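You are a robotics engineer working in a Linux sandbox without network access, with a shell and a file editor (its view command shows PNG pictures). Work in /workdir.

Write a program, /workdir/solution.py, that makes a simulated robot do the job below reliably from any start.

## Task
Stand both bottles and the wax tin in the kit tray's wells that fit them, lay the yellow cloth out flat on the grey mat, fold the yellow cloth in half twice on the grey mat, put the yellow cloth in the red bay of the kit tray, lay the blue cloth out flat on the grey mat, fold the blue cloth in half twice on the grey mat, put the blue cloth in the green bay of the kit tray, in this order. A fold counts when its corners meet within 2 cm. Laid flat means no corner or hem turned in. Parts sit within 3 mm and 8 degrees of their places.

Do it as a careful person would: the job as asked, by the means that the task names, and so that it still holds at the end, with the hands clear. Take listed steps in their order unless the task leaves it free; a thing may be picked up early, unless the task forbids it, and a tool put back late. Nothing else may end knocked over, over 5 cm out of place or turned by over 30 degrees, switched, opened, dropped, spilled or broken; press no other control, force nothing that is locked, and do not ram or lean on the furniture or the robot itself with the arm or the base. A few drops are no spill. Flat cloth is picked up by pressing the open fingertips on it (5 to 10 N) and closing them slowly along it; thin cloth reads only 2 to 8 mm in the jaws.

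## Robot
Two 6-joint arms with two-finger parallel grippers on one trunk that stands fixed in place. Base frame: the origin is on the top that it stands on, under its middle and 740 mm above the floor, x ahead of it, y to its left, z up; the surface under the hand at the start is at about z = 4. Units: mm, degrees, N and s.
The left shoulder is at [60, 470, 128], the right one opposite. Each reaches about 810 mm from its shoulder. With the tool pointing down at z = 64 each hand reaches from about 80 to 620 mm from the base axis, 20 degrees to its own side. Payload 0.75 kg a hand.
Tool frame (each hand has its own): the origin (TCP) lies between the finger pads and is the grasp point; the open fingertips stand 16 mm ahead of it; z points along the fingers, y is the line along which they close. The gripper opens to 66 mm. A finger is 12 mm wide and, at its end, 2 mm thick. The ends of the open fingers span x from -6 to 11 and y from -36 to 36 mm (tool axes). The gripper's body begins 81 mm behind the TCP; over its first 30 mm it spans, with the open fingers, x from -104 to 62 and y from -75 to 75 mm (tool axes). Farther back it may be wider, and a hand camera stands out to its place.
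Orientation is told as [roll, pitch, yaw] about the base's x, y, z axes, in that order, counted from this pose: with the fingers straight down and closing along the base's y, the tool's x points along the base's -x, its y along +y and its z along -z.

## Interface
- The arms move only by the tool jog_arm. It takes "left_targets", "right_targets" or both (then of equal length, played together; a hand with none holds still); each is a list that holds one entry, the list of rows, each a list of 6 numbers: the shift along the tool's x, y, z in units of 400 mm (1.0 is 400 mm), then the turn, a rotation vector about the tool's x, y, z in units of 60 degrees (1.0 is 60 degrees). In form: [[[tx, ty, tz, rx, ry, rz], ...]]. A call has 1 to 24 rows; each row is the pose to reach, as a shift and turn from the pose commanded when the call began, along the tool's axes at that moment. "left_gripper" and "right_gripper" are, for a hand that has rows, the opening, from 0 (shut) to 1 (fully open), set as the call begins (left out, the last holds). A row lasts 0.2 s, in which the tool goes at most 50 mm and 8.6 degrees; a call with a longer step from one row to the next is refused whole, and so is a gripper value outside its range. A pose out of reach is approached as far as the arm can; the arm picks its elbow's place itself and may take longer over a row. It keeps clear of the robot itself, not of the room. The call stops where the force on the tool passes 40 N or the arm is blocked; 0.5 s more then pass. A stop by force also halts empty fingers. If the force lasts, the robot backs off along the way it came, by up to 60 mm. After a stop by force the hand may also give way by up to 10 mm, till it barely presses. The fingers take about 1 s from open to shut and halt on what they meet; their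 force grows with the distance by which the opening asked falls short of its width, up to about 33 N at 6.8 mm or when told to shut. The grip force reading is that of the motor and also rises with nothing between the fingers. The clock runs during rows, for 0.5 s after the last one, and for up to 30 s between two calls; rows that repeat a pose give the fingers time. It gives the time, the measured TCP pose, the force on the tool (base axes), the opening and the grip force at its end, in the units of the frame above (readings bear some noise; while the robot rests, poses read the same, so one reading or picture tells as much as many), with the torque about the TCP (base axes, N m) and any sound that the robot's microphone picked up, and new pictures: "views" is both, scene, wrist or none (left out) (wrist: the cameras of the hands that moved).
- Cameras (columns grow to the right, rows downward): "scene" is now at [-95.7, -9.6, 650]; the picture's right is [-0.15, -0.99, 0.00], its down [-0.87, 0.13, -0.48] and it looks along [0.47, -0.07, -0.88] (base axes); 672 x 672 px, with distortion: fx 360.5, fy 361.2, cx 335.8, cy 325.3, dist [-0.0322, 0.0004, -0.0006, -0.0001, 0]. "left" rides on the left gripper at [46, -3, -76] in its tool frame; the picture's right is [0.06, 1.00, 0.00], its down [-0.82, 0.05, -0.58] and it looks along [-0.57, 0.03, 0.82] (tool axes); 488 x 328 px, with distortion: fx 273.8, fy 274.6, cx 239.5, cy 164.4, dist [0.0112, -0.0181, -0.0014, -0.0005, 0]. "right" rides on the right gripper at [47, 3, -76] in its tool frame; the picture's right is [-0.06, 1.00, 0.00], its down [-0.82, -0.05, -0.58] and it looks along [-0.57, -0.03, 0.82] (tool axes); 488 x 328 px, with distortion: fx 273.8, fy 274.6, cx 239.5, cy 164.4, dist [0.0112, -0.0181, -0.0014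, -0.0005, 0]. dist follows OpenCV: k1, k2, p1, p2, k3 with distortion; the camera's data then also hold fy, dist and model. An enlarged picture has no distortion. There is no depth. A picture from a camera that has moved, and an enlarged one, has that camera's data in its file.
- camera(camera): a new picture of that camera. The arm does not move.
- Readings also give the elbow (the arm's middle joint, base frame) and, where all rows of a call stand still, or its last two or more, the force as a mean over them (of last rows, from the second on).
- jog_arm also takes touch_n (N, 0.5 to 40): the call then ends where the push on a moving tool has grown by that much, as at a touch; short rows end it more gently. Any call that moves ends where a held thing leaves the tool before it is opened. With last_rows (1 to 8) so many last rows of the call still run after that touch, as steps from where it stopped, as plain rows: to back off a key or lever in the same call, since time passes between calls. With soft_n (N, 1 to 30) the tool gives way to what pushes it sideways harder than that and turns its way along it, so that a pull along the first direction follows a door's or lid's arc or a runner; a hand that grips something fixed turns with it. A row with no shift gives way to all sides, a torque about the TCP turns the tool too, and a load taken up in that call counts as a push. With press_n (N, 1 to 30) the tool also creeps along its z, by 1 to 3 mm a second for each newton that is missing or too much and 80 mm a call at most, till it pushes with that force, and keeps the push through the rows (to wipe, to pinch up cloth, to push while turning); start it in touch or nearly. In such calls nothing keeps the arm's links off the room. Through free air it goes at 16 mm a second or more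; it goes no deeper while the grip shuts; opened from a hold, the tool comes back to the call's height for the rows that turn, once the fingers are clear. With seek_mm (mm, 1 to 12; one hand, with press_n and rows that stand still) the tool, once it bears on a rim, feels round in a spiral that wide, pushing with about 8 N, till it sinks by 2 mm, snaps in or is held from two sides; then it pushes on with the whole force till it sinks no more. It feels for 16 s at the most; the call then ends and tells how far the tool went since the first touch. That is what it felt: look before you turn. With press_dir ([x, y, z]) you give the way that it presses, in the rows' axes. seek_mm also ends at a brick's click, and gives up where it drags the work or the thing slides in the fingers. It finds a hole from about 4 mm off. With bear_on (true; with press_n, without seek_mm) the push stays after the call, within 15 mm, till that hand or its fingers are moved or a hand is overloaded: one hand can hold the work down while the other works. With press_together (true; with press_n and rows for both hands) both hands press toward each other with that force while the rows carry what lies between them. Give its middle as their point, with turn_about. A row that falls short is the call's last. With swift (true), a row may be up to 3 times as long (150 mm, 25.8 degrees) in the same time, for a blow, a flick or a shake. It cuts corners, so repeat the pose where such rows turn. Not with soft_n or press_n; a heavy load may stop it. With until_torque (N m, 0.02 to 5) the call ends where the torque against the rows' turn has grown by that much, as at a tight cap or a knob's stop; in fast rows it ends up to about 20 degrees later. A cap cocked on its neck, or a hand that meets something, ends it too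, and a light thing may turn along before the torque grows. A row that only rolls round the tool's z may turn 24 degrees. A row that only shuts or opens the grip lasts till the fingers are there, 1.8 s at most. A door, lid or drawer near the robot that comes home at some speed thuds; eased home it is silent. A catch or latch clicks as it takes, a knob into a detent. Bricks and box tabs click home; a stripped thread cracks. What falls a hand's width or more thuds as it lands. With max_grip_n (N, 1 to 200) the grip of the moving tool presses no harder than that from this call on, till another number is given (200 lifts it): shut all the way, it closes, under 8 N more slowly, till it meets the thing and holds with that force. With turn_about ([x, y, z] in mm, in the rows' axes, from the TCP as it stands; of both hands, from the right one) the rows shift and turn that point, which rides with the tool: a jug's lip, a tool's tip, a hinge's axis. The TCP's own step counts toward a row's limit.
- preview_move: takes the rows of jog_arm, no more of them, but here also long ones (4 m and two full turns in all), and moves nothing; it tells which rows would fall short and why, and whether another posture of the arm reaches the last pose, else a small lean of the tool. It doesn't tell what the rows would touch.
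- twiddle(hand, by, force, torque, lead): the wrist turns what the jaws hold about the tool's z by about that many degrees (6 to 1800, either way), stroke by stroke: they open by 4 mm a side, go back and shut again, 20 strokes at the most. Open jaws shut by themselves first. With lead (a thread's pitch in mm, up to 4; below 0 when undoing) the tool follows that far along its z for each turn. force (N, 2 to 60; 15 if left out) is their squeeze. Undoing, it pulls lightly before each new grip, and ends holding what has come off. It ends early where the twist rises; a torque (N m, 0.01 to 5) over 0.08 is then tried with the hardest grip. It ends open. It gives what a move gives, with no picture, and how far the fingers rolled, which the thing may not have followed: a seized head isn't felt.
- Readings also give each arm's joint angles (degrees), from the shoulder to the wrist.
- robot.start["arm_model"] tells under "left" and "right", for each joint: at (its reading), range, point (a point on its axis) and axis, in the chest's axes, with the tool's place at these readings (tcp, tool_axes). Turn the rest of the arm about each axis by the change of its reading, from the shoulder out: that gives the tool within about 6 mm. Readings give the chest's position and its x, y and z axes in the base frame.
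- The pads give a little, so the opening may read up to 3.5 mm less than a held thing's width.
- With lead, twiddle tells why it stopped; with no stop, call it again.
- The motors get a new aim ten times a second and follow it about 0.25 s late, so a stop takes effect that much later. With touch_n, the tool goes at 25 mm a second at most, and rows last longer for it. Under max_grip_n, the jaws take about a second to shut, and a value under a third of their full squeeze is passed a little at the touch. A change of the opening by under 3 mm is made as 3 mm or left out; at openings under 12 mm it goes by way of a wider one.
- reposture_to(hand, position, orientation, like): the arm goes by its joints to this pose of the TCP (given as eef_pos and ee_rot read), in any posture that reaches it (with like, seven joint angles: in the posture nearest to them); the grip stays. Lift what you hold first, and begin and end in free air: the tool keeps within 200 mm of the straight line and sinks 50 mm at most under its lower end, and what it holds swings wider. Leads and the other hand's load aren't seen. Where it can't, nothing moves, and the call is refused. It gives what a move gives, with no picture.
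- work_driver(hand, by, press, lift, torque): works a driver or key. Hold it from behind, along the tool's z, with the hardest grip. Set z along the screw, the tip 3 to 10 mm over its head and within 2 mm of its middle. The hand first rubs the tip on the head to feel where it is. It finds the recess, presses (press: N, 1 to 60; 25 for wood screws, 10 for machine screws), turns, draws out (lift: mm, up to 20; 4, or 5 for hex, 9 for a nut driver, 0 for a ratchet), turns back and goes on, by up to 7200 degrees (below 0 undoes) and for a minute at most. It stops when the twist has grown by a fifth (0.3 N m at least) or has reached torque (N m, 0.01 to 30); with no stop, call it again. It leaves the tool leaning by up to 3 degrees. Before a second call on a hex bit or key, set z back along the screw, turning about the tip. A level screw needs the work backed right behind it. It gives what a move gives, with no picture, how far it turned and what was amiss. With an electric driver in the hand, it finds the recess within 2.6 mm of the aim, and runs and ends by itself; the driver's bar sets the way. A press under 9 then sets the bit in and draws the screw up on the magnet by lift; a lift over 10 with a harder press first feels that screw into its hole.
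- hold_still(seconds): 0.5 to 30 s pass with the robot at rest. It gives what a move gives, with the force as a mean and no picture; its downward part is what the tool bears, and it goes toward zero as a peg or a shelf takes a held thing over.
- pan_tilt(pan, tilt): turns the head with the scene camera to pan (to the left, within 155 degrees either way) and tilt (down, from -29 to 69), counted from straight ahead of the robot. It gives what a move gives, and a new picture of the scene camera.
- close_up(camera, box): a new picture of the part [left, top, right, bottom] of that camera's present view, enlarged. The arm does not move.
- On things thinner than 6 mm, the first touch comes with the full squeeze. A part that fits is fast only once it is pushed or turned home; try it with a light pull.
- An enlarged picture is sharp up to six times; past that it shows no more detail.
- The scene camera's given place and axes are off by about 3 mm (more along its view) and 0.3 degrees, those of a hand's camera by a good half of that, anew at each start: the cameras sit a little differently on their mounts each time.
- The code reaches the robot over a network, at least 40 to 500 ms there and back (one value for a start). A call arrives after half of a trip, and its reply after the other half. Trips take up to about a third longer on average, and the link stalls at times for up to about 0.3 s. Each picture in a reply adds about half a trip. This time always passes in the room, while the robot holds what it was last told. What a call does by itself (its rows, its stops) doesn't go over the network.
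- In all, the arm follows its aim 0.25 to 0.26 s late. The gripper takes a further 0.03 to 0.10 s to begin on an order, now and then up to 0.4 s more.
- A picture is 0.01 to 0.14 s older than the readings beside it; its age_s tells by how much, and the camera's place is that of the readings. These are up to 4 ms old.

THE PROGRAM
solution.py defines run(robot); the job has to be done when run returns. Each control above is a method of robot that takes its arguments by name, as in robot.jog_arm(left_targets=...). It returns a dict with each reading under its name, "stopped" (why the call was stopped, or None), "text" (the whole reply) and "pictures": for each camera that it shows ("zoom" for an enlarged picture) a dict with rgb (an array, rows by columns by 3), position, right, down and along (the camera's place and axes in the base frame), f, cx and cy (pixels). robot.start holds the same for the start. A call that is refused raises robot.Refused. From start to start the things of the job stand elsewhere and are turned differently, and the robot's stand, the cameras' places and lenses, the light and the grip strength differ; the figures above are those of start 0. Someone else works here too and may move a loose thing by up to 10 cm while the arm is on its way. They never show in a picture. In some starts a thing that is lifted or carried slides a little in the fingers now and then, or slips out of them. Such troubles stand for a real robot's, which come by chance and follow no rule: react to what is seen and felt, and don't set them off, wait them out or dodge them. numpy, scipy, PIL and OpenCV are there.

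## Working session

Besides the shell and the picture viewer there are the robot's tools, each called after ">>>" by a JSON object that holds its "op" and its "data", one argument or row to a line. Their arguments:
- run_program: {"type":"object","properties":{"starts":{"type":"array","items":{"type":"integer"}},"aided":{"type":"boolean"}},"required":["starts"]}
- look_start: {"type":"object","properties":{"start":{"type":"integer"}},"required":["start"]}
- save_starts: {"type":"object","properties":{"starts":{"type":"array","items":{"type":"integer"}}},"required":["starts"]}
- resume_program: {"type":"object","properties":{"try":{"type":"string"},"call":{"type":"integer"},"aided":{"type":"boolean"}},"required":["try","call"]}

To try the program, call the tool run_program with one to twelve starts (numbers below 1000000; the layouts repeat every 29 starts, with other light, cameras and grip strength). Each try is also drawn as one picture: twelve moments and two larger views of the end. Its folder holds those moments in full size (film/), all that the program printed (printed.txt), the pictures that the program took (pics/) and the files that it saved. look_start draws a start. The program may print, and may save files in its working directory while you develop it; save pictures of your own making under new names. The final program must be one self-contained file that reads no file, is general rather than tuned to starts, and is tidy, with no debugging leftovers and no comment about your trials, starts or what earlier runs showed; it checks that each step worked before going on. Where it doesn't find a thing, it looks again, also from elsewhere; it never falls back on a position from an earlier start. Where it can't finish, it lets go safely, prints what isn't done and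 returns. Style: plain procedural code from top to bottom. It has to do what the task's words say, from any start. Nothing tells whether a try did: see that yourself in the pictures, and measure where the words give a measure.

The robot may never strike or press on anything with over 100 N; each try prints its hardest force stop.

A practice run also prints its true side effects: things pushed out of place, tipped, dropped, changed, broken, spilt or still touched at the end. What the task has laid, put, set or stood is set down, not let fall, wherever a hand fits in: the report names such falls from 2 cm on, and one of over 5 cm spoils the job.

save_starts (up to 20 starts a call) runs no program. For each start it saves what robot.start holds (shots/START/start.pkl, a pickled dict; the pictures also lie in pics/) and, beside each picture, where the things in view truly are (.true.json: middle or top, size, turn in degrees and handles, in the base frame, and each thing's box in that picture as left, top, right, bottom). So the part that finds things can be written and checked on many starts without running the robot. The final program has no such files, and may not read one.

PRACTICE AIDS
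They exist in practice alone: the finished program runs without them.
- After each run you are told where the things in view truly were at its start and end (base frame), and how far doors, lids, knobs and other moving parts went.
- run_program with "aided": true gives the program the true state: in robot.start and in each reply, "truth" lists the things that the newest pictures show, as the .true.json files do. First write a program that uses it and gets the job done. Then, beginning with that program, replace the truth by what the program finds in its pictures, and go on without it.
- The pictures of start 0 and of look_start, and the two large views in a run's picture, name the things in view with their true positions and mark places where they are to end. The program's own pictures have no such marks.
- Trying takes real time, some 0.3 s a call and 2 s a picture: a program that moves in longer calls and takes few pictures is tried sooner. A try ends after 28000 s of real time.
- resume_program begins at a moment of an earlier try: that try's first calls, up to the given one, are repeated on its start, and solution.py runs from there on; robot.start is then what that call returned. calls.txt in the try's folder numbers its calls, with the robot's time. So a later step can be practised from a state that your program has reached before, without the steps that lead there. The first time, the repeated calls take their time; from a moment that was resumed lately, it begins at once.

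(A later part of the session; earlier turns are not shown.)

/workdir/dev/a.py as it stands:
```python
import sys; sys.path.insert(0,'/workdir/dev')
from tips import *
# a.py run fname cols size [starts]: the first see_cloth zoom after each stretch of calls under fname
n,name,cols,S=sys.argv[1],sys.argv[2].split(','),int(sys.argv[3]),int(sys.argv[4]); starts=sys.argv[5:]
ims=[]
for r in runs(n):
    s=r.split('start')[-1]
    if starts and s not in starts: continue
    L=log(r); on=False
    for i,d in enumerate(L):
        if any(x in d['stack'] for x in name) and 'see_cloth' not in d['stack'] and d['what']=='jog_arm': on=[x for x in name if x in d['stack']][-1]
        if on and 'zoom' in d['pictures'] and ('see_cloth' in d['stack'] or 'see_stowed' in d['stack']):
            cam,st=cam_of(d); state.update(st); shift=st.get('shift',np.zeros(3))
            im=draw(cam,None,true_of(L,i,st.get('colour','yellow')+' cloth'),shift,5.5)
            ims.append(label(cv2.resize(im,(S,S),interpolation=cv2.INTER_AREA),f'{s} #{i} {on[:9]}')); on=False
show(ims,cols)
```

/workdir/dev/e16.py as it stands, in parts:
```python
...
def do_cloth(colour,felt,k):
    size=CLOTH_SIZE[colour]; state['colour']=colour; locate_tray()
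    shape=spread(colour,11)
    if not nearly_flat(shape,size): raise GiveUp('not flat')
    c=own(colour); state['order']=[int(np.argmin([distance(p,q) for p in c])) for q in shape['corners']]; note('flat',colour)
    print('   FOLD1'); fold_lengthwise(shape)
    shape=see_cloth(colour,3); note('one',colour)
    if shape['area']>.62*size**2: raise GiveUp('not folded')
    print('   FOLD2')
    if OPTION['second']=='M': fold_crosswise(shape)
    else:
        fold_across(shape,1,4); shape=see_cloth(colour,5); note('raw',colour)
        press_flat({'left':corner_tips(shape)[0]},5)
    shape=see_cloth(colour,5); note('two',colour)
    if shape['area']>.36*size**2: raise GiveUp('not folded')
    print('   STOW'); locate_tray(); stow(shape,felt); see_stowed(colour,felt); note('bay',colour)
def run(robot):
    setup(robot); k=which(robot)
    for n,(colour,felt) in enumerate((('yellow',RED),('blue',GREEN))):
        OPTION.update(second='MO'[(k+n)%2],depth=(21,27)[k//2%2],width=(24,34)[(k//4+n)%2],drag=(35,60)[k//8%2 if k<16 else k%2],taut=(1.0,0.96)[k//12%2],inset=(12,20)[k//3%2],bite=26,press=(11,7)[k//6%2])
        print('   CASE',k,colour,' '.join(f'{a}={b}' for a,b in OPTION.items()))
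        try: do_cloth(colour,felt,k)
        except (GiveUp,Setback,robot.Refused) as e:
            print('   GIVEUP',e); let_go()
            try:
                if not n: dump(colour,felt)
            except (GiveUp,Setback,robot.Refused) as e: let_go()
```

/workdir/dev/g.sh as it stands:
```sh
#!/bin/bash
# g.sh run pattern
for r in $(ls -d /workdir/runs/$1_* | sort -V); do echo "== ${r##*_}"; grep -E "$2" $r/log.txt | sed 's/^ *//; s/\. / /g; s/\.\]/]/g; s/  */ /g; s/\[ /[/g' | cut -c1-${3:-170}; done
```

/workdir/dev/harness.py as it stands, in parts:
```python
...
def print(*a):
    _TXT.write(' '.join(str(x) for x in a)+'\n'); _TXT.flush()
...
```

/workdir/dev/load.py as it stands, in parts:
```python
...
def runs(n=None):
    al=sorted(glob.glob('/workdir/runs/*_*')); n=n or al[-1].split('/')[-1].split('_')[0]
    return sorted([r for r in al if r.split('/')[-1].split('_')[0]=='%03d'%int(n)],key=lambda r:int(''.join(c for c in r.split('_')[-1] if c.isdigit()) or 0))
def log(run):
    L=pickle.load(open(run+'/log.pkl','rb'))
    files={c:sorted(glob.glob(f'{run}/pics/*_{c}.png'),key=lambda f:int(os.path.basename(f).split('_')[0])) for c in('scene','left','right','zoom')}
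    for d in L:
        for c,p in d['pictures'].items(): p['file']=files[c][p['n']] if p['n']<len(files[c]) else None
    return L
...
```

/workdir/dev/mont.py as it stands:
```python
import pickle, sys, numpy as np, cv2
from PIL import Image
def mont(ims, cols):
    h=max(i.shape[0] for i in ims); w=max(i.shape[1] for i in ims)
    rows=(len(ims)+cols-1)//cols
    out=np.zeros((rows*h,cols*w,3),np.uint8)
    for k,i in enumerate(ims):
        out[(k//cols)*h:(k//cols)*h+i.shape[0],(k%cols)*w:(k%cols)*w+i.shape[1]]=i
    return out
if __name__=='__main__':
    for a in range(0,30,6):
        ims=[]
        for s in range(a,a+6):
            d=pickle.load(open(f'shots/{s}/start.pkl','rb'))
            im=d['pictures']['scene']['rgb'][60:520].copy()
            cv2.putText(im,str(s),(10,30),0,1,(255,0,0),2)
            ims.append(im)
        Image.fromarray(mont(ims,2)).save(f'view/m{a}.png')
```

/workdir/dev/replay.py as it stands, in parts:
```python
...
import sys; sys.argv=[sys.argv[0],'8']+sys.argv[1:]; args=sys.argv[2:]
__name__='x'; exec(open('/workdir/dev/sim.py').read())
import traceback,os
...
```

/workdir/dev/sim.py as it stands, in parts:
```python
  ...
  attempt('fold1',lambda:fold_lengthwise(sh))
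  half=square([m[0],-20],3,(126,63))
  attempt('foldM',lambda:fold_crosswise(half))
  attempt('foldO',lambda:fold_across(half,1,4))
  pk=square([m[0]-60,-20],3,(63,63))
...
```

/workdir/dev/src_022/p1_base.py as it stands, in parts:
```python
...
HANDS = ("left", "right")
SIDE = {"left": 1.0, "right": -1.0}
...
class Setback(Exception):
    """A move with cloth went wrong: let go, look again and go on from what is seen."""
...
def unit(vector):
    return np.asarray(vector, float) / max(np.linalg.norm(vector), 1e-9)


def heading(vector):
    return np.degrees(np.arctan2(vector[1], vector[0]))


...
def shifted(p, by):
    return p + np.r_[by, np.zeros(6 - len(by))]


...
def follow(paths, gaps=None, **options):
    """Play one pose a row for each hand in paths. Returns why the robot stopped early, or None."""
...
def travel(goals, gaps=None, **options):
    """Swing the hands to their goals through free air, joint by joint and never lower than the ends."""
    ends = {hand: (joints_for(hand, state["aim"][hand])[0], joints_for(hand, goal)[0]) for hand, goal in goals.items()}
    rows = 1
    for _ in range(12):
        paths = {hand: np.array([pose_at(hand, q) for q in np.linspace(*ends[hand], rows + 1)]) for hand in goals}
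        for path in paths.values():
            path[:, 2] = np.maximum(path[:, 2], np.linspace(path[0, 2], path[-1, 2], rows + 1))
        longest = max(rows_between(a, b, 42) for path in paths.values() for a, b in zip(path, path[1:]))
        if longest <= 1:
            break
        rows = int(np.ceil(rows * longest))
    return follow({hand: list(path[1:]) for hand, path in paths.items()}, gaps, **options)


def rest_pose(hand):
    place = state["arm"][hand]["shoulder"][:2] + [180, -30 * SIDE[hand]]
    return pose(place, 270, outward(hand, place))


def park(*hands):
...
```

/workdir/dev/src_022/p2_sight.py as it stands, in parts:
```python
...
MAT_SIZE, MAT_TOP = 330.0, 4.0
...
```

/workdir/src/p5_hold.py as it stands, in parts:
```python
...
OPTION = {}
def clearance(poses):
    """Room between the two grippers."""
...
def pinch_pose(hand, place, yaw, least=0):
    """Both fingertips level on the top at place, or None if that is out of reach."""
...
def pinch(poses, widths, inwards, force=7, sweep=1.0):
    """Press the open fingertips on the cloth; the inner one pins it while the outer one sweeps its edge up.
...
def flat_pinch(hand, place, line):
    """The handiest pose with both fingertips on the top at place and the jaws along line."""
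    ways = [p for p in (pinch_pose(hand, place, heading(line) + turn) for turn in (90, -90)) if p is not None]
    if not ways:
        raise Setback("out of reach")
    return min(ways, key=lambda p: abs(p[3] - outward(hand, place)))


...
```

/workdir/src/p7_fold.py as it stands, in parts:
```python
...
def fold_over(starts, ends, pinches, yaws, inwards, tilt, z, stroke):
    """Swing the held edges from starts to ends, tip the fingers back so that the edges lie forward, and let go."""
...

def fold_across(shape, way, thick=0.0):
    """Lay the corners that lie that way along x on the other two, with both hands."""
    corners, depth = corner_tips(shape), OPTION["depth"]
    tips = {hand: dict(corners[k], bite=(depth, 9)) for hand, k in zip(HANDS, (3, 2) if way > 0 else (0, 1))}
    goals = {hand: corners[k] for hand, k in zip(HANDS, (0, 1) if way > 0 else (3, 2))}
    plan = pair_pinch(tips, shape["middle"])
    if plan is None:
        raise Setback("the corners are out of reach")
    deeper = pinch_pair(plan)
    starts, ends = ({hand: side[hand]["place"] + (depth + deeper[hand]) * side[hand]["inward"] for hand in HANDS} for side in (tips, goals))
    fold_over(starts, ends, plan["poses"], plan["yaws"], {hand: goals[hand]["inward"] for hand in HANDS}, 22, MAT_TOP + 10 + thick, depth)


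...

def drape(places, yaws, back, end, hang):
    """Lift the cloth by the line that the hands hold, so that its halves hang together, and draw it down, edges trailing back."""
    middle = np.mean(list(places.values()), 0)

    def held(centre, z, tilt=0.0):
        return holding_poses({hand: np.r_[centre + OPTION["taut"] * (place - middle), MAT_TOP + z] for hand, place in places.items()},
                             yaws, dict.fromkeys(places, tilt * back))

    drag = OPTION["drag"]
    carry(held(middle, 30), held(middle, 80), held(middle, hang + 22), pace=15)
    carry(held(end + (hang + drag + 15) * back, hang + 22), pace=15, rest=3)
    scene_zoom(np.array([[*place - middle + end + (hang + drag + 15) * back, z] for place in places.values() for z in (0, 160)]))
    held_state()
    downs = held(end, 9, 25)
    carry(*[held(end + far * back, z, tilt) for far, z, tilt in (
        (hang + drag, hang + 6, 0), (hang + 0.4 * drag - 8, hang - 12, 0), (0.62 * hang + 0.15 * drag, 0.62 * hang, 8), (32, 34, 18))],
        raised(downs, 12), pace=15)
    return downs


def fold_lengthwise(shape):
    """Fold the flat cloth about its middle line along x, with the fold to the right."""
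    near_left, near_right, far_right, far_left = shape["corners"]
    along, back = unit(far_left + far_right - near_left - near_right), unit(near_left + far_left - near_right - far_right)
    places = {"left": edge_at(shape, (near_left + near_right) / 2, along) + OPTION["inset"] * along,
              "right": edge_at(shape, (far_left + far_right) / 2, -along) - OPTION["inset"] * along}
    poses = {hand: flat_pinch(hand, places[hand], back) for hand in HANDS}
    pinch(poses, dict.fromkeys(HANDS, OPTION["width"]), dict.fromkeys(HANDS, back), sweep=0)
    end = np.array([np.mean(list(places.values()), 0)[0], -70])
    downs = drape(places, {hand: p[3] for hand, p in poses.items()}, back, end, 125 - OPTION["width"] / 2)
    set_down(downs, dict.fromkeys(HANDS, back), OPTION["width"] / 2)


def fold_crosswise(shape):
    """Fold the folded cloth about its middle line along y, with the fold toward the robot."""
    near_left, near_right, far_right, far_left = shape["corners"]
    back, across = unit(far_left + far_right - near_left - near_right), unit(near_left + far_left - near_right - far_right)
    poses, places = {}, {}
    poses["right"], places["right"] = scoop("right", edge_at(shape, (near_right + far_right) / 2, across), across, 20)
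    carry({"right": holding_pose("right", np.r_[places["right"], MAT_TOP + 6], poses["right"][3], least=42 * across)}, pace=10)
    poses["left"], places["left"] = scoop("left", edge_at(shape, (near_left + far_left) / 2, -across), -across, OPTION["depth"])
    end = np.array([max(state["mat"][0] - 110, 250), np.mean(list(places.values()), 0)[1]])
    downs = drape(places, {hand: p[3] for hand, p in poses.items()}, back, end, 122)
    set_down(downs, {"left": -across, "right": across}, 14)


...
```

```bash
cd /workdir; python - <<'EOF'
p='src/p7_fold.py'; s=open(p).read()
old=s[s.index('def fold_across'):s.index('def drape')]
new='''def fold_end(shape):
    """Lay the far end of the folded cloth on its near end, with both hands."""
    near_left, near_right, far_right, far_left = shape["corners"]
    back, across = unit(far_left + far_right - near_left - near_right), unit(near_left + far_left - near_right - far_right)
    depth, pinches, starts, ends = OPTION["depth"], {}, {}, {}
    for hand, far, near in (("left", far_left, near_left), ("right", far_right, near_right)):
        starts[hand], ends[hand] = far - 13 * SIDE[hand] * across - depth * back, near - 13 * SIDE[hand] * across + depth * back
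        pinches[hand] = pinch_pose(hand, starts[hand] + (depth + 8) / 2 * back, heading(SIDE[hand] * across), 24)
    if any(p is None for p in pinches.values()):
        raise Setback("the corners are out of reach")
    deeper = pinch({hand: shifted(p, np.r_[0, 0, 0, 0, -2 * back]) for hand, p in pinches.items()},
                   dict.fromkeys(HANDS, depth + 8), dict.fromkeys(HANDS, -back))
    fold_over({hand: starts[hand] - deeper[hand] * back for hand in HANDS}, {hand: ends[hand] + deeper[hand] * back for hand in HANDS},
              pinches, {hand: p[3] for hand, p in pinches.items()}, dict.fromkeys(HANDS, back), 20, MAT_TOP + 14, depth)


def scoop(hand, edge, inward, depth, yaw=None):
    """Take all layers of an edge. Returns the hand's pose, and the place of the cloth that it pins."""
    place = edge + inward * (depth - 8) / 2
    p = flat_pinch(hand, place, inward) if yaw is None else pinch_pose(hand, place, yaw)
    deeper = pinch({hand: shifted(p, np.r_[0, 0, 0, 0, 2 * inward])}, {hand: depth + 8}, {hand: inward})[hand]
    return p, edge + (depth + deeper) * inward


'''
s=s.replace(old,new)
s=s.replace('''    poses = {hand: flat_pinch(hand, places[hand], back) for hand in HANDS}
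''','''    poses = {"left": pinch_pose("left", places["left"], heading(-along)), "right": pinch_pose("right", places["right"], heading(along))}
''')
s=s.replace('across), across, 20)','across), across, 16)').replace('least=42 * across','least=34 * across').replace('-across), -across, OPTION["depth"])','-across), -across, 19)')
s=s.replace('[0], -70])','[0], -66])')
open(p,'w').write(s)
s=open('dev/e16.py').read().replace('fold_across(shape,1,4)','fold_end(shape)').replace('depth=(21,27)','depth=(19,26)'); open('dev/e16.py','w').write(s)
s=open('dev/sim.py').read().replace('fold_across(half,1,4)','fold_end(half)').replace('[m[0],-20],3','[m[0],-14],3'); open('dev/sim.py','w').write(s)
EOF
dev/build.sh dev/keys.py dev/resume.py dev/common.py dev/log1.py dev/e16.py; for k in 8 10 3; do python dev/sim.py $k | grep -v 'press cl\|stow'; done
```

```text
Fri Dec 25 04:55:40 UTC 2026
undefined: set()
[394.11 -12.27  -0.02]
fold1 clear 2 rows 123 cpu 0.3 [('left', array([ 267.,  -94.,   28., -175.,    6.,    2.]))] ['fold_lengthwise', 'pinch', 'travel', 'follow']
foldM clear 2 rows 133 cpu 0.5 [('right', array([284., -82.,  29.,   3.,  16.,  25.])), ('right', array([285., -89.,  27.,   3.,  16.,  25.]))] ['scoop', 'pinch', 'stay', 'follow']
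foldO clear 14 rows 87 cpu 0.3 [('left', array([253.,  35.,  33.,  93.,  15., -24.])), ('left', array([242.,  33.,  32.,  93.,  15., -24.]))] 
[341.11 -59.08  -0.09]
fold1 clear 16 rows 123 cpu 0.3 [('left', array([ 239.,  -97.,   29., -175.,    5.,    2.]))] 
foldM clear 2 rows 134 cpu 0.5 [] ['scoop', 'pinch', 'stay', 'follow']
foldO clear 14 rows 87 cpu 0.3 [] 
[387.    -6.38   0.16]
fold1 clear 14 rows 123 cpu 0.4 [('left', array([ 260.,  -95.,   28., -175.,    7.,   -0.]))] 
foldM clear 2 rows 133 cpu 0.4 [] ['scoop', 'pinch', 'stay', 'follow']
foldO clear 14 rows 87 cpu 0.2 [('left', array([246.,  35.,  33.,  93.,  15., -24.])), ('left', array([235.,  33.,  32.,  93.,  15., -24.]))] 
```

```bash
cd /workdir; python - <<'EOF'
p='src/p1_base.py'; s=open(p).read()
s=s.replace('''        rows = int(np.ceil(rows * longest))
    return follow(''','''        rows = int(np.ceil(rows * longest))
    if len(goals) == 2:
        left, right = paths["left"][1:], paths["right"][1:]
        for lag in (0, 4, -4, 8, -8, 16, -16):
            late = np.clip(np.arange(rows + abs(lag))[:, None] - [max(lag, 0), max(-lag, 0)], -1, rows - 1) + 1
            if min(clearance({"left": paths["left"][a], "right": paths["right"][b]}) for a, b in late[:-3:2].tolist() + [[0, 0]]) > 25:
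                paths = {hand: paths[hand][np.r_[0, late[:, k]]] for k, hand in enumerate(HANDS)}
                break
    return follow(''').replace('''        left, right = paths["left"][1:], paths["right"][1:]
''','')
open(p,'w').write(s)
p='src/p7_fold.py'; s=open(p).read()
s=s.replace('[0], -66])','[0], -56])').replace('np.r_[0, 0, 0, 0, 2 * inward]','np.r_[0, 0, 0, 0, 3 * inward]').replace('least=34 * across','least=35 * across').replace('across), across, 16)','across), across, 15)')
open(p,'w').write(s)
s=open('dev/sim.py').read().replace('[m[0],-14],3','[m[0],0],3'); open('dev/sim.py','w').write(s)
EOF
dev/build.sh dev/keys.py dev/resume.py dev/common.py dev/log1.py dev/e16.py; for k in 8 10 3; do python dev/sim.py $k | grep -v 'press cl\|stow'; done
```

```text
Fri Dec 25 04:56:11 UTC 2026
undefined: set()
[394.11 -12.27  -0.02]
fold1 clear 18 rows 132 cpu 0.4 [('left', array([ 268.,  -83.,   29., -175.,    5.,    5.])), ('left', array([ 266.,  -83.,   28., -175.,    5.,    5.]))] 
foldM clear 6 rows 132 cpu 0.4 [('right', array([285., -76.,  27.,   3.,  16.,  25.]))] ['scoop', 'pinch', 'stay', 'follow']
foldO clear 14 rows 87 cpu 0.3 [('left', array([242.,  47.,  32.,  93.,  15., -24.]))] 
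[341.11 -59.08  -0.09]
fold1 clear 30 rows 131 cpu 0.3 [('left', array([ 239.,  -87.,   28., -175.,    4.,    5.]))] 
foldM clear 6 rows 132 cpu 0.3 [('right', array([250., -69.,  29.,   3.,  16.,  25.])), ('right', array([251., -76.,  27.,   3.,  16.,  25.]))] ['scoop', 'pinch', 'stay', 'follow']
foldO clear 14 rows 88 cpu 0.4 [('left', array([236.,  50.,  35.,  93.,  15., -24.])), ('left', array([224.,  49.,  33.,  93.,  15., -24.]))] 
[387.    -6.38   0.16]
fold1 clear 25 rows 127 cpu 0.3 [('left', array([ 261.,  -82.,   29., -175.,    6.,    2.])), ('left', array([ 259.,  -84.,   28., -175.,    6.,    2.]))] 
foldM clear 6 rows 132 cpu 0.4 [('right', array([277., -69.,  29.,   3.,  16.,  25.])), ('right', array([278., -76.,  27.,   3.,  16.,  25.]))] ['fold_crosswise', 'scoop', 'pinch', 'follow']
foldO clear 14 rows 87 cpu 0.4 [('left', array([235.,  47.,  32.,  93.,  15., -24.]))] 
```

>>> {"op": "run_program", "data": {
  "starts": [0,1,2,3,4,5,6,7,8,9,10,11],
  "aided": true
}}

```text
start 0: the simulator could not run this start; take another

start 1: the program ran to its end; ended at 496 s after 303 calls; force stops 0; side effects: none; picture: runs/023_start1/film.png
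truly, at the start (base frame, mm): white polish bottle middle [180.0, -535.0, 55.0], turned 179.0 degrees; lemon oil bottle middle [386.0, -569.0, 43.0], turned -100.0 degrees; wax tin middle [266.0, -517.0, 17.0], turned 173.0 degrees; yellow cloth middle [287.0, 342.0, 17.0], its own corners [[278.0, 355.0, 1.0], [223.0, 269.0, 18.0], [318.0, 224.0, 1.0], [360.0, 449.0, 5.0]], 41% lying open; grey mat top [395.0, -10.0, 4.0], turned -90.0 degrees; red bay of the kit tray top [317.0, -297.0, 5.0], turned -90.0 degrees; blue cloth middle [554.0, 245.0, 14.0], its own corners [[470.0, 299.0, 1.0], [526.0, 255.0, 1.0], [649.0, 195.0, 1.0], [645.0, 319.0, 1.0]], 30% lying open; green bay of the kit tray top [494.0, -297.0, 5.0], turned -90.0 degrees; kit tray middle [405.0, -330.0, 12.0], turned -90.0 degrees
truly, at the end (base frame, mm): white polish bottle middle [180.0, -535.0, 55.0], turned 179.0 degrees; lemon oil bottle middle [386.0, -569.0, 43.0], turned -100.0 degrees; wax tin middle [266.0, -517.0, 17.0], turned 173.0 degrees; yellow cloth middle [314.0, -302.0, 29.0], its own corners [[269.0, -326.0, 6.0], [374.0, -268.0, 8.0], [256.0, -316.0, 6.0], [283.0, -323.0, 7.0]], 21% lying open; grey mat top [395.0, -10.0, 4.0], turned -90.0 degrees; red bay of the kit tray top [317.0, -297.0, 5.0], turned -90.0 degrees; blue cloth middle [375.0, -16.0, 10.0], its own corners [[485.0, 51.0, 9.0], [503.0, 8.0, 5.0], [266.0, 55.0, 7.0], [261.0, 48.0, 14.0]], 46% lying open; green bay of the kit tray top [494.0, -297.0, 5.0], turned -90.0 degrees; kit tray middle [405.0, -330.0, 12.0], turned -90.0 degrees

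start 2: the program ran to its end; ended at 1340 s after 699 calls; force stops 0; side effects: none; picture: runs/023_start2/film.png
truly, at the start (base frame, mm): white polish bottle middle [421.0, -581.0, 55.0], turned -85.0 degrees; lemon oil bottle middle [308.0, -534.0, 43.0], turned -30.0 degrees; wax tin middle [533.0, -538.0, 17.0], turned -53.0 degrees; yellow cloth middle [279.0, 255.0, 16.0], its own corners [[252.0, 277.0, 1.0], [199.0, 187.0, 2.0], [284.0, 133.0, 27.0], [386.0, 299.0, 4.0]], 40% lying open; grey mat top [395.0, -10.0, 4.0], turned -90.0 degrees; red bay of the kit tray top [316.0, -297.0, 5.0], turned -90.0 degrees; blue cloth middle [582.0, 227.0, 14.0], its own corners [[503.0, 284.0, 1.0], [554.0, 233.0, 1.0], [691.0, 173.0, 1.0], [640.0, 319.0, 1.0]], 32% lying open; green bay of the kit tray top [493.0, -297.0, 5.0], turned -90.0 degrees; kit tray middle [405.0, -330.0, 12.0], turned -90.0 degrees
truly, at the end (base frame, mm): white polish bottle middle [421.0, -581.0, 55.0], turned -85.0 degrees; lemon oil bottle middle [308.0, -534.0, 43.0], turned -30.0 degrees; wax tin middle [533.0, -538.0, 17.0], turned -53.0 degrees; yellow cloth middle [312.0, -303.0, 24.0], its own corners [[307.0, -246.0, 8.0], [275.0, -291.0, 6.0], [290.0, -338.0, 8.0], [350.0, -360.0, 21.0]], 22% lying open; grey mat top [395.0, -10.0, 4.0], turned -90.0 degrees; red bay of the kit tray top [316.0, -297.0, 5.0], turned -90.0 degrees; blue cloth middle [484.0, -332.0, 16.0], its own corners [[496.0, -240.0, 13.0], [503.0, -247.0, 11.0], [493.0, -307.0, 26.0], [424.0, -278.0, 12.0]], 27% lying open; green bay of the kit tray top [493.0, -297.0, 5.0], turned -90.0 degrees; kit tray middle [405.0, -330.0, 12.0], turned -90.0 degrees

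start 3: the program ran to its end; ended at 1040 s after 589 calls; force stops 0; side effects: none; picture: runs/023_start3/film.png
truly, at the start (base frame, mm): white polish bottle middle [267.0, -634.0, 55.0], turned 23.0 degrees; lemon oil bottle middle [460.0, -589.0, 43.0], turned 18.0 degrees; wax tin middle [583.0, -597.0, 17.0], turned -161.0 degrees; yellow cloth middle [246.0, 256.0, 15.0], its own corners [[248.0, 259.0, 1.0], [169.0, 234.0, 30.0], [237.0, 137.0, 1.0], [350.0, 284.0, 2.0]], 39% lying open; grey mat top [395.0, -60.0, 4.0], turned -90.0 degrees; red bay of the kit tray top [316.0, -347.0, 5.0], turned -90.0 degrees; blue cloth middle [548.0, 212.0, 15.0], its own corners [[459.0, 218.0, 1.0], [532.0, 197.0, 1.0], [639.0, 176.0, 1.0], [615.0, 298.0, 1.0]], 29% lying open; green bay of the kit tray top [493.0, -347.0, 5.0], turned -90.0 degrees; kit tray middle [405.0, -380.0, 12.0], turned -90.0 degrees
truly, at the end (base frame, mm): white polish bottle middle [267.0, -634.0, 55.0], turned 23.0 degrees; lemon oil bottle middle [460.0, -589.0, 43.0], turned 18.0 degrees; yellow cloth middle [320.0, -337.0, 22.0], its own corners [[283.0, -372.0, 8.0], [348.0, -387.0, 13.0], [322.0, -322.0, 13.0], [275.0, -342.0, 22.0]], 19% lying open; grey mat top [395.0, -60.0, 4.0], turned -90.0 degrees; blue cloth middle [433.0, -11.0, 22.0], its own corners [[415.0, 17.0, 17.0], [475.0, 54.0, 7.0], [460.0, -4.0, 5.0], [377.0, -33.0, 5.0]], 23% lying open; green bay of the kit tray top [493.0, -347.0, 5.0], turned -90.0 degrees; kit tray middle [405.0, -380.0, 12.0], turned -90.0 degrees

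start 4: the program ran to its end; ended at 1181 s after 693 calls; force stops 0; side effects: none; picture: runs/023_start4/film.png
truly, at the start (base frame, mm): white polish bottle middle [380.0, -519.0, 55.0], turned 83.0 degrees; lemon oil bottle middle [202.0, -551.0, 43.0], turned 93.0 degrees; wax tin middle [645.0, -528.0, 17.0], turned -30.0 degrees; yellow cloth middle [286.0, 326.0, 14.0], its own corners [[270.0, 340.0, 1.0], [186.0, 272.0, 2.0], [279.0, 204.0, 1.0], [377.0, 380.0, 1.0]], 43% lying open; grey mat top [395.0, -10.0, 4.0], turned -90.0 degrees; red bay of the kit tray top [316.0, -297.0, 5.0], turned -90.0 degrees; blue cloth middle [549.0, 260.0, 17.0], its own corners [[480.0, 307.0, 1.0], [532.0, 247.0, 1.0], [611.0, 166.0, 1.0], [550.0, 234.0, 42.0]], 25% lying open; green bay of the kit tray top [493.0, -297.0, 5.0], turned -90.0 degrees; kit tray middle [405.0, -330.0, 12.0], turned -90.0 degrees
truly, at the end (base frame, mm): white polish bottle middle [380.0, -519.0, 55.0], turned 83.0 degrees; lemon oil bottle middle [202.0, -551.0, 43.0], turned 93.0 degrees; wax tin middle [645.0, -528.0, 17.0], turned -30.0 degrees; yellow cloth middle [293.0, -285.0, 17.0], its own corners [[384.0, -358.0, 6.0], [309.0, -247.0, 6.0], [288.0, -154.0, 8.0], [337.0, -204.0, 27.0]], 46% lying open; grey mat top [395.0, -10.0, 4.0], turned -90.0 degrees; red bay of the kit tray top [314.0, -309.0, 5.0], turned -88.0 degrees; blue cloth middle [381.0, -10.0, 6.0], its own corners [[502.0, 84.0, 17.0], [263.0, 110.0, 5.0], [256.0, -124.0, 13.0], [488.0, -132.0, 21.0]], 92% lying open; green bay of the kit tray top [491.0, -303.0, 5.0], turned -88.0 degrees; kit tray middle [404.0, -339.0, 12.0], turned -88.0 degrees

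start 5: the simulator could not run this start; take another

start 6: the program ran to its end; ended at 498 s after 288 calls; force stops 0; side effects: none; picture: runs/023_start6/film.png
truly, at the start (base frame, mm): white polish bottle middle [371.0, -511.0, 55.0], turned -114.0 degrees; lemon oil bottle middle [472.0, -568.0, 43.0], turned 166.0 degrees; wax tin middle [204.0, -515.0, 17.0], turned -61.0 degrees; yellow cloth middle [264.0, 292.0, 15.0], its own corners [[224.0, 283.0, 1.0], [223.0, 194.0, 2.0], [325.0, 186.0, 8.0], [317.0, 374.0, 1.0]], 42% lying open; grey mat top [395.0, -10.0, 4.0], turned -90.0 degrees; red bay of the kit tray top [316.0, -297.0, 5.0], turned -90.0 degrees; blue cloth middle [568.0, 302.0, 15.0], its own corners [[482.0, 286.0, 1.0], [562.0, 287.0, 1.0], [677.0, 333.0, 1.0], [564.0, 417.0, 1.0]], 32% lying open; green bay of the kit tray top [493.0, -297.0, 5.0], turned -90.0 degrees; kit tray middle [405.0, -330.0, 12.0], turned -90.0 degrees
truly, at the end (base frame, mm): white polish bottle middle [371.0, -511.0, 55.0], turned -114.0 degrees; lemon oil bottle middle [472.0, -568.0, 43.0], turned 166.0 degrees; wax tin middle [204.0, -515.0, 17.0], turned -61.0 degrees; yellow cloth middle [321.0, -301.0, 24.0], its own corners [[361.0, -274.0, 8.0], [378.0, -270.0, 7.0], [292.0, -216.0, 6.0], [267.0, -244.0, 6.0]], 25% lying open; grey mat top [395.0, -10.0, 4.0], turned -90.0 degrees; blue cloth middle [387.0, -12.0, 7.0], its own corners [[497.0, -150.0, 5.0], [250.0, -97.0, 5.0], [267.0, 104.0, 5.0], [504.0, 92.0, 17.0]], 90% lying open; green bay of the kit tray top [493.0, -297.0, 5.0], turned -90.0 degrees; kit tray middle [405.0, -330.0, 12.0], turned -90.0 degrees

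start 7: the program ran to its end; ended at 809 s after 428 calls; force stops 0; side effects: none; picture: runs/023_start7/film.png
truly, at the start (base frame, mm): white polish bottle middle [375.0, -566.0, 55.0], turned -136.0 degrees; lemon oil bottle middle [516.0, -588.0, 43.0], turned 52.0 degrees; wax tin middle [211.0, -581.0, 17.0], turned 179.0 degrees; yellow cloth middle [177.0, 240.0, 17.0], its own corners [[174.0, 234.0, 1.0], [105.0, 203.0, 21.0], [241.0, 139.0, 1.0], [244.0, 333.0, 1.0]], 37% lying open; grey mat top [345.0, -60.0, 4.0], turned -90.0 degrees; red bay of the kit tray top [266.0, -347.0, 5.0], turned -90.0 degrees; blue cloth middle [478.0, 209.0, 13.0], its own corners [[403.0, 249.0, 3.0], [473.0, 192.0, 0.0], [562.0, 168.0, 1.0], [550.0, 290.0, 14.0]], 26% lying open; green bay of the kit tray top [443.0, -347.0, 5.0], turned -90.0 degrees; kit tray middle [355.0, -380.0, 12.0], turned -90.0 degrees
truly, at the end (base frame, mm): white polish bottle middle [375.0, -566.0, 55.0], turned -136.0 degrees; lemon oil bottle middle [516.0, -588.0, 43.0], turned 52.0 degrees; wax tin middle [211.0, -581.0, 17.0], turned 179.0 degrees; yellow cloth middle [257.0, -356.0, 32.0], its own corners [[222.0, -379.0, 7.0], [301.0, -402.0, 19.0], [325.0, -323.0, 6.0], [189.0, -369.0, 6.0]], 19% lying open; grey mat top [345.0, -60.0, 4.0], turned -90.0 degrees; red bay of the kit tray top [266.0, -347.0, 5.0], turned -90.0 degrees; blue cloth middle [341.0, -53.0, 6.0], its own corners [[474.0, 70.0, 5.0], [465.0, -171.0, 10.0], [215.0, -170.0, 14.0], [224.0, 68.0, 14.0]], 98% lying open; green bay of the kit tray top [443.0, -347.0, 5.0], turned -90.0 degrees; kit tray middle [355.0, -380.0, 12.0], turned -90.0 degrees

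start 8: the simulator could not run this start; take another

start 9: the program ran to its end; ended at 518 s after 318 calls; force stops 1, the hardest at 40 N; side effects: none; picture: runs/023_start9/film.png
truly, at the start (base frame, mm): white polish bottle middle [350.0, -628.0, 55.0], turned 91.0 degrees; lemon oil bottle middle [600.0, -546.0, 43.0], turned -76.0 degrees; wax tin middle [421.0, -558.0, 17.0], turned -155.0 degrees; yellow cloth middle [252.0, 242.0, 14.0], its own corners [[230.0, 255.0, 1.0], [182.0, 176.0, 1.0], [240.0, 119.0, 5.0], [378.0, 304.0, 4.0]], 46% lying open; grey mat top [395.0, -10.0, 4.0], turned -90.0 degrees; red bay of the kit tray top [316.0, -297.0, 5.0], turned -90.0 degrees; blue cloth middle [501.0, 276.0, 13.0], its own corners [[417.0, 321.0, 1.0], [476.0, 266.0, 1.0], [604.0, 231.0, 1.0], [532.0, 268.0, 13.0]], 27% lying open; green bay of the kit tray top [493.0, -297.0, 5.0], turned -90.0 degrees
truly, at the end (base frame, mm): white polish bottle middle [350.0, -628.0, 55.0], turned 91.0 degrees; lemon oil bottle middle [600.0, -546.0, 43.0], turned -76.0 degrees; wax tin middle [421.0, -558.0, 17.0], turned -155.0 degrees; yellow cloth middle [319.0, -308.0, 10.0], its own corners [[234.0, -245.0, 19.0], [364.0, -325.0, 13.0], [276.0, -250.0, 6.0], [279.0, -249.0, 6.0]], 26% lying open; grey mat top [395.0, -10.0, 4.0], turned -90.0 degrees; red bay of the kit tray top [316.0, -297.0, 5.0], turned -90.0 degrees; blue cloth middle [393.0, -4.0, 8.0], its own corners [[519.0, 51.0, 5.0], [268.0, 46.0, 5.0], [270.0, 48.0, 5.0], [515.0, 56.0, 5.0]], 46% lying open; green bay of the kit tray top [493.0, -297.0, 5.0], turned -90.0 degrees; kit tray middle [405.0, -330.0, 12.0], turned -90.0 degrees

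start 10: the program ran to its end; ended at 900 s after 511 calls; force stops 0; side effects: none; picture: runs/023_start10/film.png
truly, at the start (base frame, mm): white polish bottle middle [352.0, -521.0, 55.0], turned 57.0 degrees; lemon oil bottle middle [366.0, -592.0, 43.0], turned 113.0 degrees; wax tin middle [572.0, -540.0, 17.0], turned -10.0 degrees; yellow cloth middle [265.0, 297.0, 19.0], its own corners [[269.0, 308.0, 1.0], [197.0, 236.0, 1.0], [241.0, 198.0, 1.0], [374.0, 306.0, 3.0]], 33% lying open; grey mat top [395.0, -10.0, 4.0], turned -90.0 degrees; red bay of the kit tray top [316.0, -297.0, 5.0], turned -90.0 degrees; blue cloth middle [519.0, 340.0, 16.0], its own corners [[428.0, 351.0, 1.0], [500.0, 332.0, 1.0], [613.0, 303.0, 1.0], [548.0, 346.0, 26.0]], 25% lying open; green bay of the kit tray top [493.0, -297.0, 5.0], turned -90.0 degrees; kit tray middle [405.0, -330.0, 12.0], turned -90.0 degrees
truly, at the end (base frame, mm): white polish bottle middle [352.0, -521.0, 55.0], turned 57.0 degrees; lemon oil bottle middle [366.0, -592.0, 43.0], turned 113.0 degrees; wax tin middle [572.0, -540.0, 17.0], turned -10.0 degrees; yellow cloth middle [488.0, -296.0, 12.0], its own corners [[384.0, -244.0, 9.0], [474.0, -260.0, 6.0], [530.0, -214.0, 6.0], [468.0, -222.0, 10.0]], 32% lying open; grey mat top [395.0, -10.0, 4.0], turned -90.0 degrees; red bay of the kit tray top [316.0, -297.0, 5.0], turned -90.0 degrees; blue cloth middle [485.0, -342.0, 24.0], its own corners [[466.0, -247.0, 23.0], [423.0, -332.0, 14.0], [498.0, -335.0, 21.0], [465.0, -251.0, 25.0]], 30% lying open; green bay of the kit tray top [493.0, -297.0, 5.0], turned -90.0 degrees; kit tray middle [405.0, -330.0, 12.0], turned -90.0 degrees

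start 11: the program ran to its end; ended at 1112 s after 639 calls; force stops 0; side effects: none; picture: runs/023_start11/film.png
truly, at the start (base frame, mm): white polish bottle middle [486.0, -515.0, 55.0], turned 177.0 degrees; lemon oil bottle middle [530.0, -587.0, 43.0], turned -125.0 degrees; wax tin middle [355.0, -547.0, 17.0], turned -103.0 degrees; yellow cloth middle [278.0, 325.0, 15.0], its own corners [[269.0, 328.0, 1.0], [242.0, 234.0, 1.0], [299.0, 216.0, 1.0], [360.0, 433.0, 6.0]], 41% lying open; grey mat top [395.0, -10.0, 4.0], turned -90.0 degrees; red bay of the kit tray top [316.0, -297.0, 5.0], turned -90.0 degrees; blue cloth middle [565.0, 263.0, 14.0], its own corners [[470.0, 273.0, 1.0], [545.0, 260.0, 1.0], [678.0, 267.0, 1.0], [615.0, 357.0, 1.0]], 30% lying open; green bay of the kit tray top [493.0, -297.0, 5.0], turned -90.0 degrees; kit tray middle [405.0, -330.0, 12.0], turned -90.0 degrees
truly, at the end (base frame, mm): white polish bottle middle [486.0, -515.0, 55.0], turned 177.0 degrees; lemon oil bottle middle [530.0, -587.0, 43.0], turned -125.0 degrees; wax tin middle [355.0, -547.0, 17.0], turned -103.0 degrees; yellow cloth middle [323.0, -316.0, 11.0], its own corners [[237.0, -248.0, 6.0], [265.0, -270.0, 6.0], [297.0, -240.0, 6.0], [350.0, -357.0, 22.0]], 29% lying open; grey mat top [395.0, -10.0, 4.0], turned -90.0 degrees; red bay of the kit tray top [316.0, -297.0, 5.0], turned -90.0 degrees; blue cloth middle [486.0, -311.0, 12.0], its own corners [[555.0, -220.0, 6.0], [572.0, -397.0, 31.0], [562.0, -345.0, 6.0], [493.0, -222.0, 6.0]], 36% lying open; green bay of the kit tray top [493.0, -298.0, 5.0], turned -90.0 degrees; kit tray middle [405.0, -331.0, 12.0], turned -90.0 degrees
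```

```bash
cd /workdir; ls -la runs/023_start0 runs/023_start5 runs/023_start8 2>&1 | head -20; python - <<'EOF'
import sys; sys.path.insert(0,'/workdir/dev')
from load import *
import time
for n in (22,23):
  for r in runs(n):
    try: L=log(r)
    except Exception as e: print(r,e); continue
    print(r[-12:],len(L),time.strftime('%H:%M',time.gmtime(L[0]['wall'])),'%.0f min'%((L[-1]['wall']-L[0]['wall'])/60),'sim %.0f s'%L[-1]['time'],'ratio %.1f'%((L[-1]['wall']-L[0]['wall'])/L[-1]['time']))
EOF
dev/g.sh 023 'CASE|OWN|GIVEUP|Error' 170
```

```text
runs/023_start0:
total 3356
drwxr-xr-x   4 agent agent    4096 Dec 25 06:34 .
drwxr-xr-x 148 agent agent    4096 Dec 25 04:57 ..
drwxr-xr-x   2 agent agent   36864 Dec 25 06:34 .link
-rw-r--r--   1 agent agent 3184642 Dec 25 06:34 log.pkl
-rw-r--r--   1 agent agent   99318 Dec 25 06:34 log.txt
drwxr-xr-x   2 agent agent    4096 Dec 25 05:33 pics
-rw-r--r--   1 agent agent     301 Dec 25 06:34 printed.txt
-rw-r--r--   1 agent agent   85784 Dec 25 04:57 solution.py

runs/023_start5:
total 1428
drwxr-xr-x   4 agent agent    4096 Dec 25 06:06 .
drwxr-xr-x 148 agent agent    4096 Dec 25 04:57 ..
drwxr-xr-x   2 agent agent   16384 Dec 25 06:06 .link
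-rw-r--r--   1 agent agent 1294051 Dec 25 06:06 log.pkl
-rw-r--r--   1 agent agent   41428 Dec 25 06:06 log.txt
drwxr-xr-x   2 agent agent    4096 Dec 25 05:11 pics
-rw-r--r--   1 agent agent     301 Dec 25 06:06 printed.txt
== start0
CASE 0 yellow second=M depth=19 width=24 drag=35 taut=1.0 inset=12 bite=26 press=11
OWN flat [[239, 120, 9], [259, -112, 13], [488, -132, 5], [481, 106, 5]]
GIVEUP the cloth was not caught
CASE 0 blue second=O depth=19 width=34 drag=35 taut=1.0 inset=12 bite=26 press=11
OWN flat [[215, 108, 5], [227, -139, 11], [467, -137, 14], [460, 109, 13]]
OWN one [[213, 51, 8], [213, 48, 5], [459, 56, 5], [459, 51, 18]]
numpy._core._exceptions._ArrayMemoryError: Unable to allocate 6.82 GiB for an array with shape (152600470, 6) and data type float64
== start1
CASE 1 yellow second=O depth=19 width=24 drag=35 taut=1.0 inset=12 bite=26 press=11
OWN flat [[242, 112, 10], [248, -133, 12], [490, -148, 17], [493, 104, 5]]
GIVEUP stopped in row 4 (left hand): the held thing left the tool; the commanded pose is now the measured one
CASE 1 blue second=M depth=19 width=34 drag=35 taut=1.0 inset=12 bite=26 press=11
OWN flat [[265, 123, 13], [245, -127, 5], [490, -132, 16], [493, 115, 7]]
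OWN one [[264, 62, 16], [269, 67, 8], [504, 14, 5], [509, 49, 10]]
GIVEUP stopped in row 4 (left hand): the held thing left the tool; the commanded pose is now the measured one
== start2
CASE 2 yellow second=M depth=26 width=24 drag=35 taut=1.0 inset=12 bite=26 press=11
OWN flat [[261, 99, 5], [262, -148, 5], [513, -136, 17], [505, 103, 14]]
GIVEUP stopped in row 4 (left hand): the held thing left the tool; the commanded pose is now the measured one
CASE 2 blue second=O depth=26 width=34 drag=35 taut=1.0 inset=12 bite=26 press=11
OWN flat [[270, 116, 11], [266, -129, 12], [504, -146, 16], [510, 101, 6]]
OWN one [[268, 56, 13], [278, 47, 13], [520, 41, 5], [512, 40, 10]]
OWN raw [[268, 57, 12], [274, 54, 9], [328, 5, 29], [275, 43, 11]]
OWN two [[268, 59, 9], [273, 55, 7], [324, 7, 27], [265, 52, 9]]
OWN bay [[499, -236, 13], [506, -243, 11], [496, -303, 26], [427, -274, 12]]
== start3
CASE 3 yellow second=O depth=26 width=24 drag=35 taut=1.0 inset=20 bite=26 press=11
OWN flat [[259, 58, 15], [241, -168, 14], [490, -168, 5], [492, 78, 15]]
OWN one [[264, 32, 16], [230, 46, 5], [473, 53, 21], [495, 41, 21]]
GIVEUP the cloth was not caught
CASE 3 blue second=M depth=26 width=34 drag=35 taut=1.0 inset=20 bite=26 press=11
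OWN flat [[259, 65, 5], [267, -180, 14], [517, -176, 5], [507, 71, 5]]
OWN one [[255, 4, 5], [279, 25, 8], [520, 52, 15], [492, 55, 6]]
GIVEUP no room for both hands
== start4
CASE 4 yellow second=M depth=19 width=34 drag=35 taut=1.0 inset=20 bite=26 press=11
OWN flat [[286, 79, 12], [264, -149, 6], [509, -144, 5], [518, 102, 8]]
OWN one [[287, 34, 17], [260, 50, 6], [492, 31, 8], [519, 49, 10]]
OWN two [[321, 23, 5], [410, -58, 5], [411, -34, 9], [401, 53, 7]]
OWN bay [[310, -251, 6], [385, -362, 6], [338, -208, 27], [289, -158, 8]]
CASE 4 blue second=O depth=19 width=24 drag=35 taut=1.0 inset=20 bite=26 press=11
OWN flat [[267, 112, 5], [251, -139, 15], [485, -150, 22], [498, 76, 15]]
GIVEUP the cloth was not caught
== start5
CASE 5 yellow second=O depth=19 width=34 drag=35 taut=1.0 inset=20 bite=26 press=11
OWN flat [[183, 105, 15], [182, -139, 11], [429, -147, 5], [428, 101, 11]]
OWN one [[184, 55, 18], [184, 55, 5], [431, 50, 14], [428, 44, 10]]
numpy._core._exceptions._ArrayMemoryError: Unable to allocate 6.40 GiB for an array with shape (143253928, 6) and data type float64
== start6
CASE 6 yellow second=M depth=26 width=34 drag=35 taut=1.0 inset=12 bite=26 press=7
OWN flat [[239, 97, 5], [245, -153, 14], [491, -152, 17], [492, 92, 5]]
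OWN one [[234, 51, 5], [247, 38, 5], [490, 50, 5], [489, 50, 6]]
GIVEUP the cloth was not caught
CASE 6 blue second=O depth=26 width=24 drag=35 taut=1.0 inset=12 bite=26 press=7
OWN flat [[285, 130, 5], [257, -120, 5], [506, -153, 5], [519, 90, 18]]
GIVEUP stopped in row 7 (right hand): the held thing left the tool; the commanded pose is now the measured one
== start7
CASE 7 yellow second=O depth=26 width=34 drag=35 taut=1.0 inset=12 bite=26 press=7
OWN flat [[245, 91, 10], [219, -160, 9], [468, -175, 16], [494, 65, 5]]
GIVEUP the cloth slipped out
CASE 7 blue second=M depth=26 width=24 drag=35 taut=1.0 inset=12 bite=26 press=7
OWN flat [[227, 71, 15], [215, -171, 14], [465, -172, 9], [476, 70, 5]]
GIVEUP stopped in row 4 (left hand): the held thing left the tool; the commanded pose is now the measured one
== start8
CASE 8 yellow second=M depth=19 width=24 drag=60 taut=1.0 inset=12 bite=26 press=7
OWN flat [[252, 99, 16], [244, -142, 7], [498, -155, 5], [496, 90, 9]]
OWN one [[250, 66, 10], [241, 34, 9], [494, 47, 7], [496, 37, 5]]
OWN two [[372, 29, 5], [371, -110, 5], [429, -14, 10], [400, 38, 5]]
GIVEUP not folded
CASE 8 blue second=O depth=19 width=34 drag=60 taut=1.0 inset=12 bite=26 press=7
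OWN flat [[250, 101, 5], [235, -137, 18], [473, -130, 10], [488, 109, 5]]
OWN one [[250, 39, 7], [227, 49, 5], [470, 38, 10], [486, 42, 5]]
numpy._core._exceptions._ArrayMemoryError: Unable to allocate 6.83 GiB for an array with shape (152769171, 6) and data type float64
== start9
CASE 9 yellow second=O depth=19 width=24 drag=60 taut=1.0 inset=20 bite=26 press=7
OWN flat [[259, 91, 5], [249, -151, 17], [497, -164, 5], [512, 87, 5]]
OWN one [[259, 51, 9], [256, 48, 5], [503, 49, 5], [513, 50, 5]]
OWN raw [[264, 50, 5], [258, 47, 5], [346, -33, 18], [274, 44, 18]]
OWN two [[264, 51, 5], [258, 48, 5], [346, -33, 17], [258, 59, 18]]
OWN bay [[282, -251, 6], [279, -252, 6], [367, -327, 13], [237, -247, 19]]
CASE 9 blue second=M depth=19 width=34 drag=60 taut=1.0 inset=20 bite=26 press=7
OWN flat [[271, 101, 5], [281, -152, 6], [528, -144, 16], [518, 105, 5]]
OWN one [[272, 50, 6], [272, 46, 5], [522, 49, 5], [518, 53, 5]]
GIVEUP the cloth was not caught
== start10
CASE 10 yellow second=M depth=26 width=24 drag=60 taut=1.0 inset=20 bite=26 press=7
OWN flat [[264, 114, 10], [250, -138, 7], [497, -132, 15], [507, 95, 16]]
GIVEUP the cloth was not caught
CASE 10 blue second=O depth=26 width=34 drag=60 taut=1.0 inset=20 bite=26 press=7
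OWN flat [[250, 97, 5], [254, -147, 5], [493, -158, 5], [480, 80, 16]]
OWN one [[245, 51, 13], [252, 47, 12], [504, 52, 5], [479, 38, 18]]
OWN raw [[265, 65, 5], [260, 49, 14], [321, 19, 11], [241, 25, 7]]
OWN two [[265, 65, 5], [260, 49, 14], [321, 19, 11], [241, 25, 7]]
OWN bay [[468, -244, 23], [467, -248, 25], [500, -332, 21], [425, -329, 14]]
== start11
CASE 11 yellow second=O depth=26 width=24 drag=60 taut=1.0 inset=20 bite=26 press=7
OWN flat [[240, 103, 5], [253, -148, 9], [496, -132, 16], [491, 103, 16]]
OWN one [[231, 30, 5], [260, 63, 5], [484, 27, 5], [481, 65, 12]]
OWN raw [[233, 35, 5], [261, 62, 5], [324, -51, 20], [214, 57, 1]]
OWN two [[230, 38, 5], [261, 62, 5], [312, -49, 18], [205, 69, 1]]
OWN bay [[263, -270, 6], [295, -239, 6], [349, -357, 22], [235, -247, 6]]
CASE 11 blue second=M depth=26 width=34 drag=60 taut=1.0 inset=20 bite=26 press=7
OWN flat [[247, 96, 12], [244, -150, 5], [493, -133, 19], [489, 115, 5]]
OWN one [[247, 40, 13], [229, 43, 7], [485, 55, 5], [490, 51, 5]]
OWN two [[327, 51, 5], [404, -49, 5], [423, -108, 5], [395, 45, 5]]
OWN bay [[491, -222, 6], [560, -345, 6], [570, -397, 31], [553, -220, 6]]Traceback (most recent call last):
  File "<stdin>", line 8, in <module>
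KeyError: 'time'
```

```bash
cd /workdir; python dev/a.py 023 fold_lengthwise,fold_crosswise,fold_end 7 205
```

```text
(no output)
```

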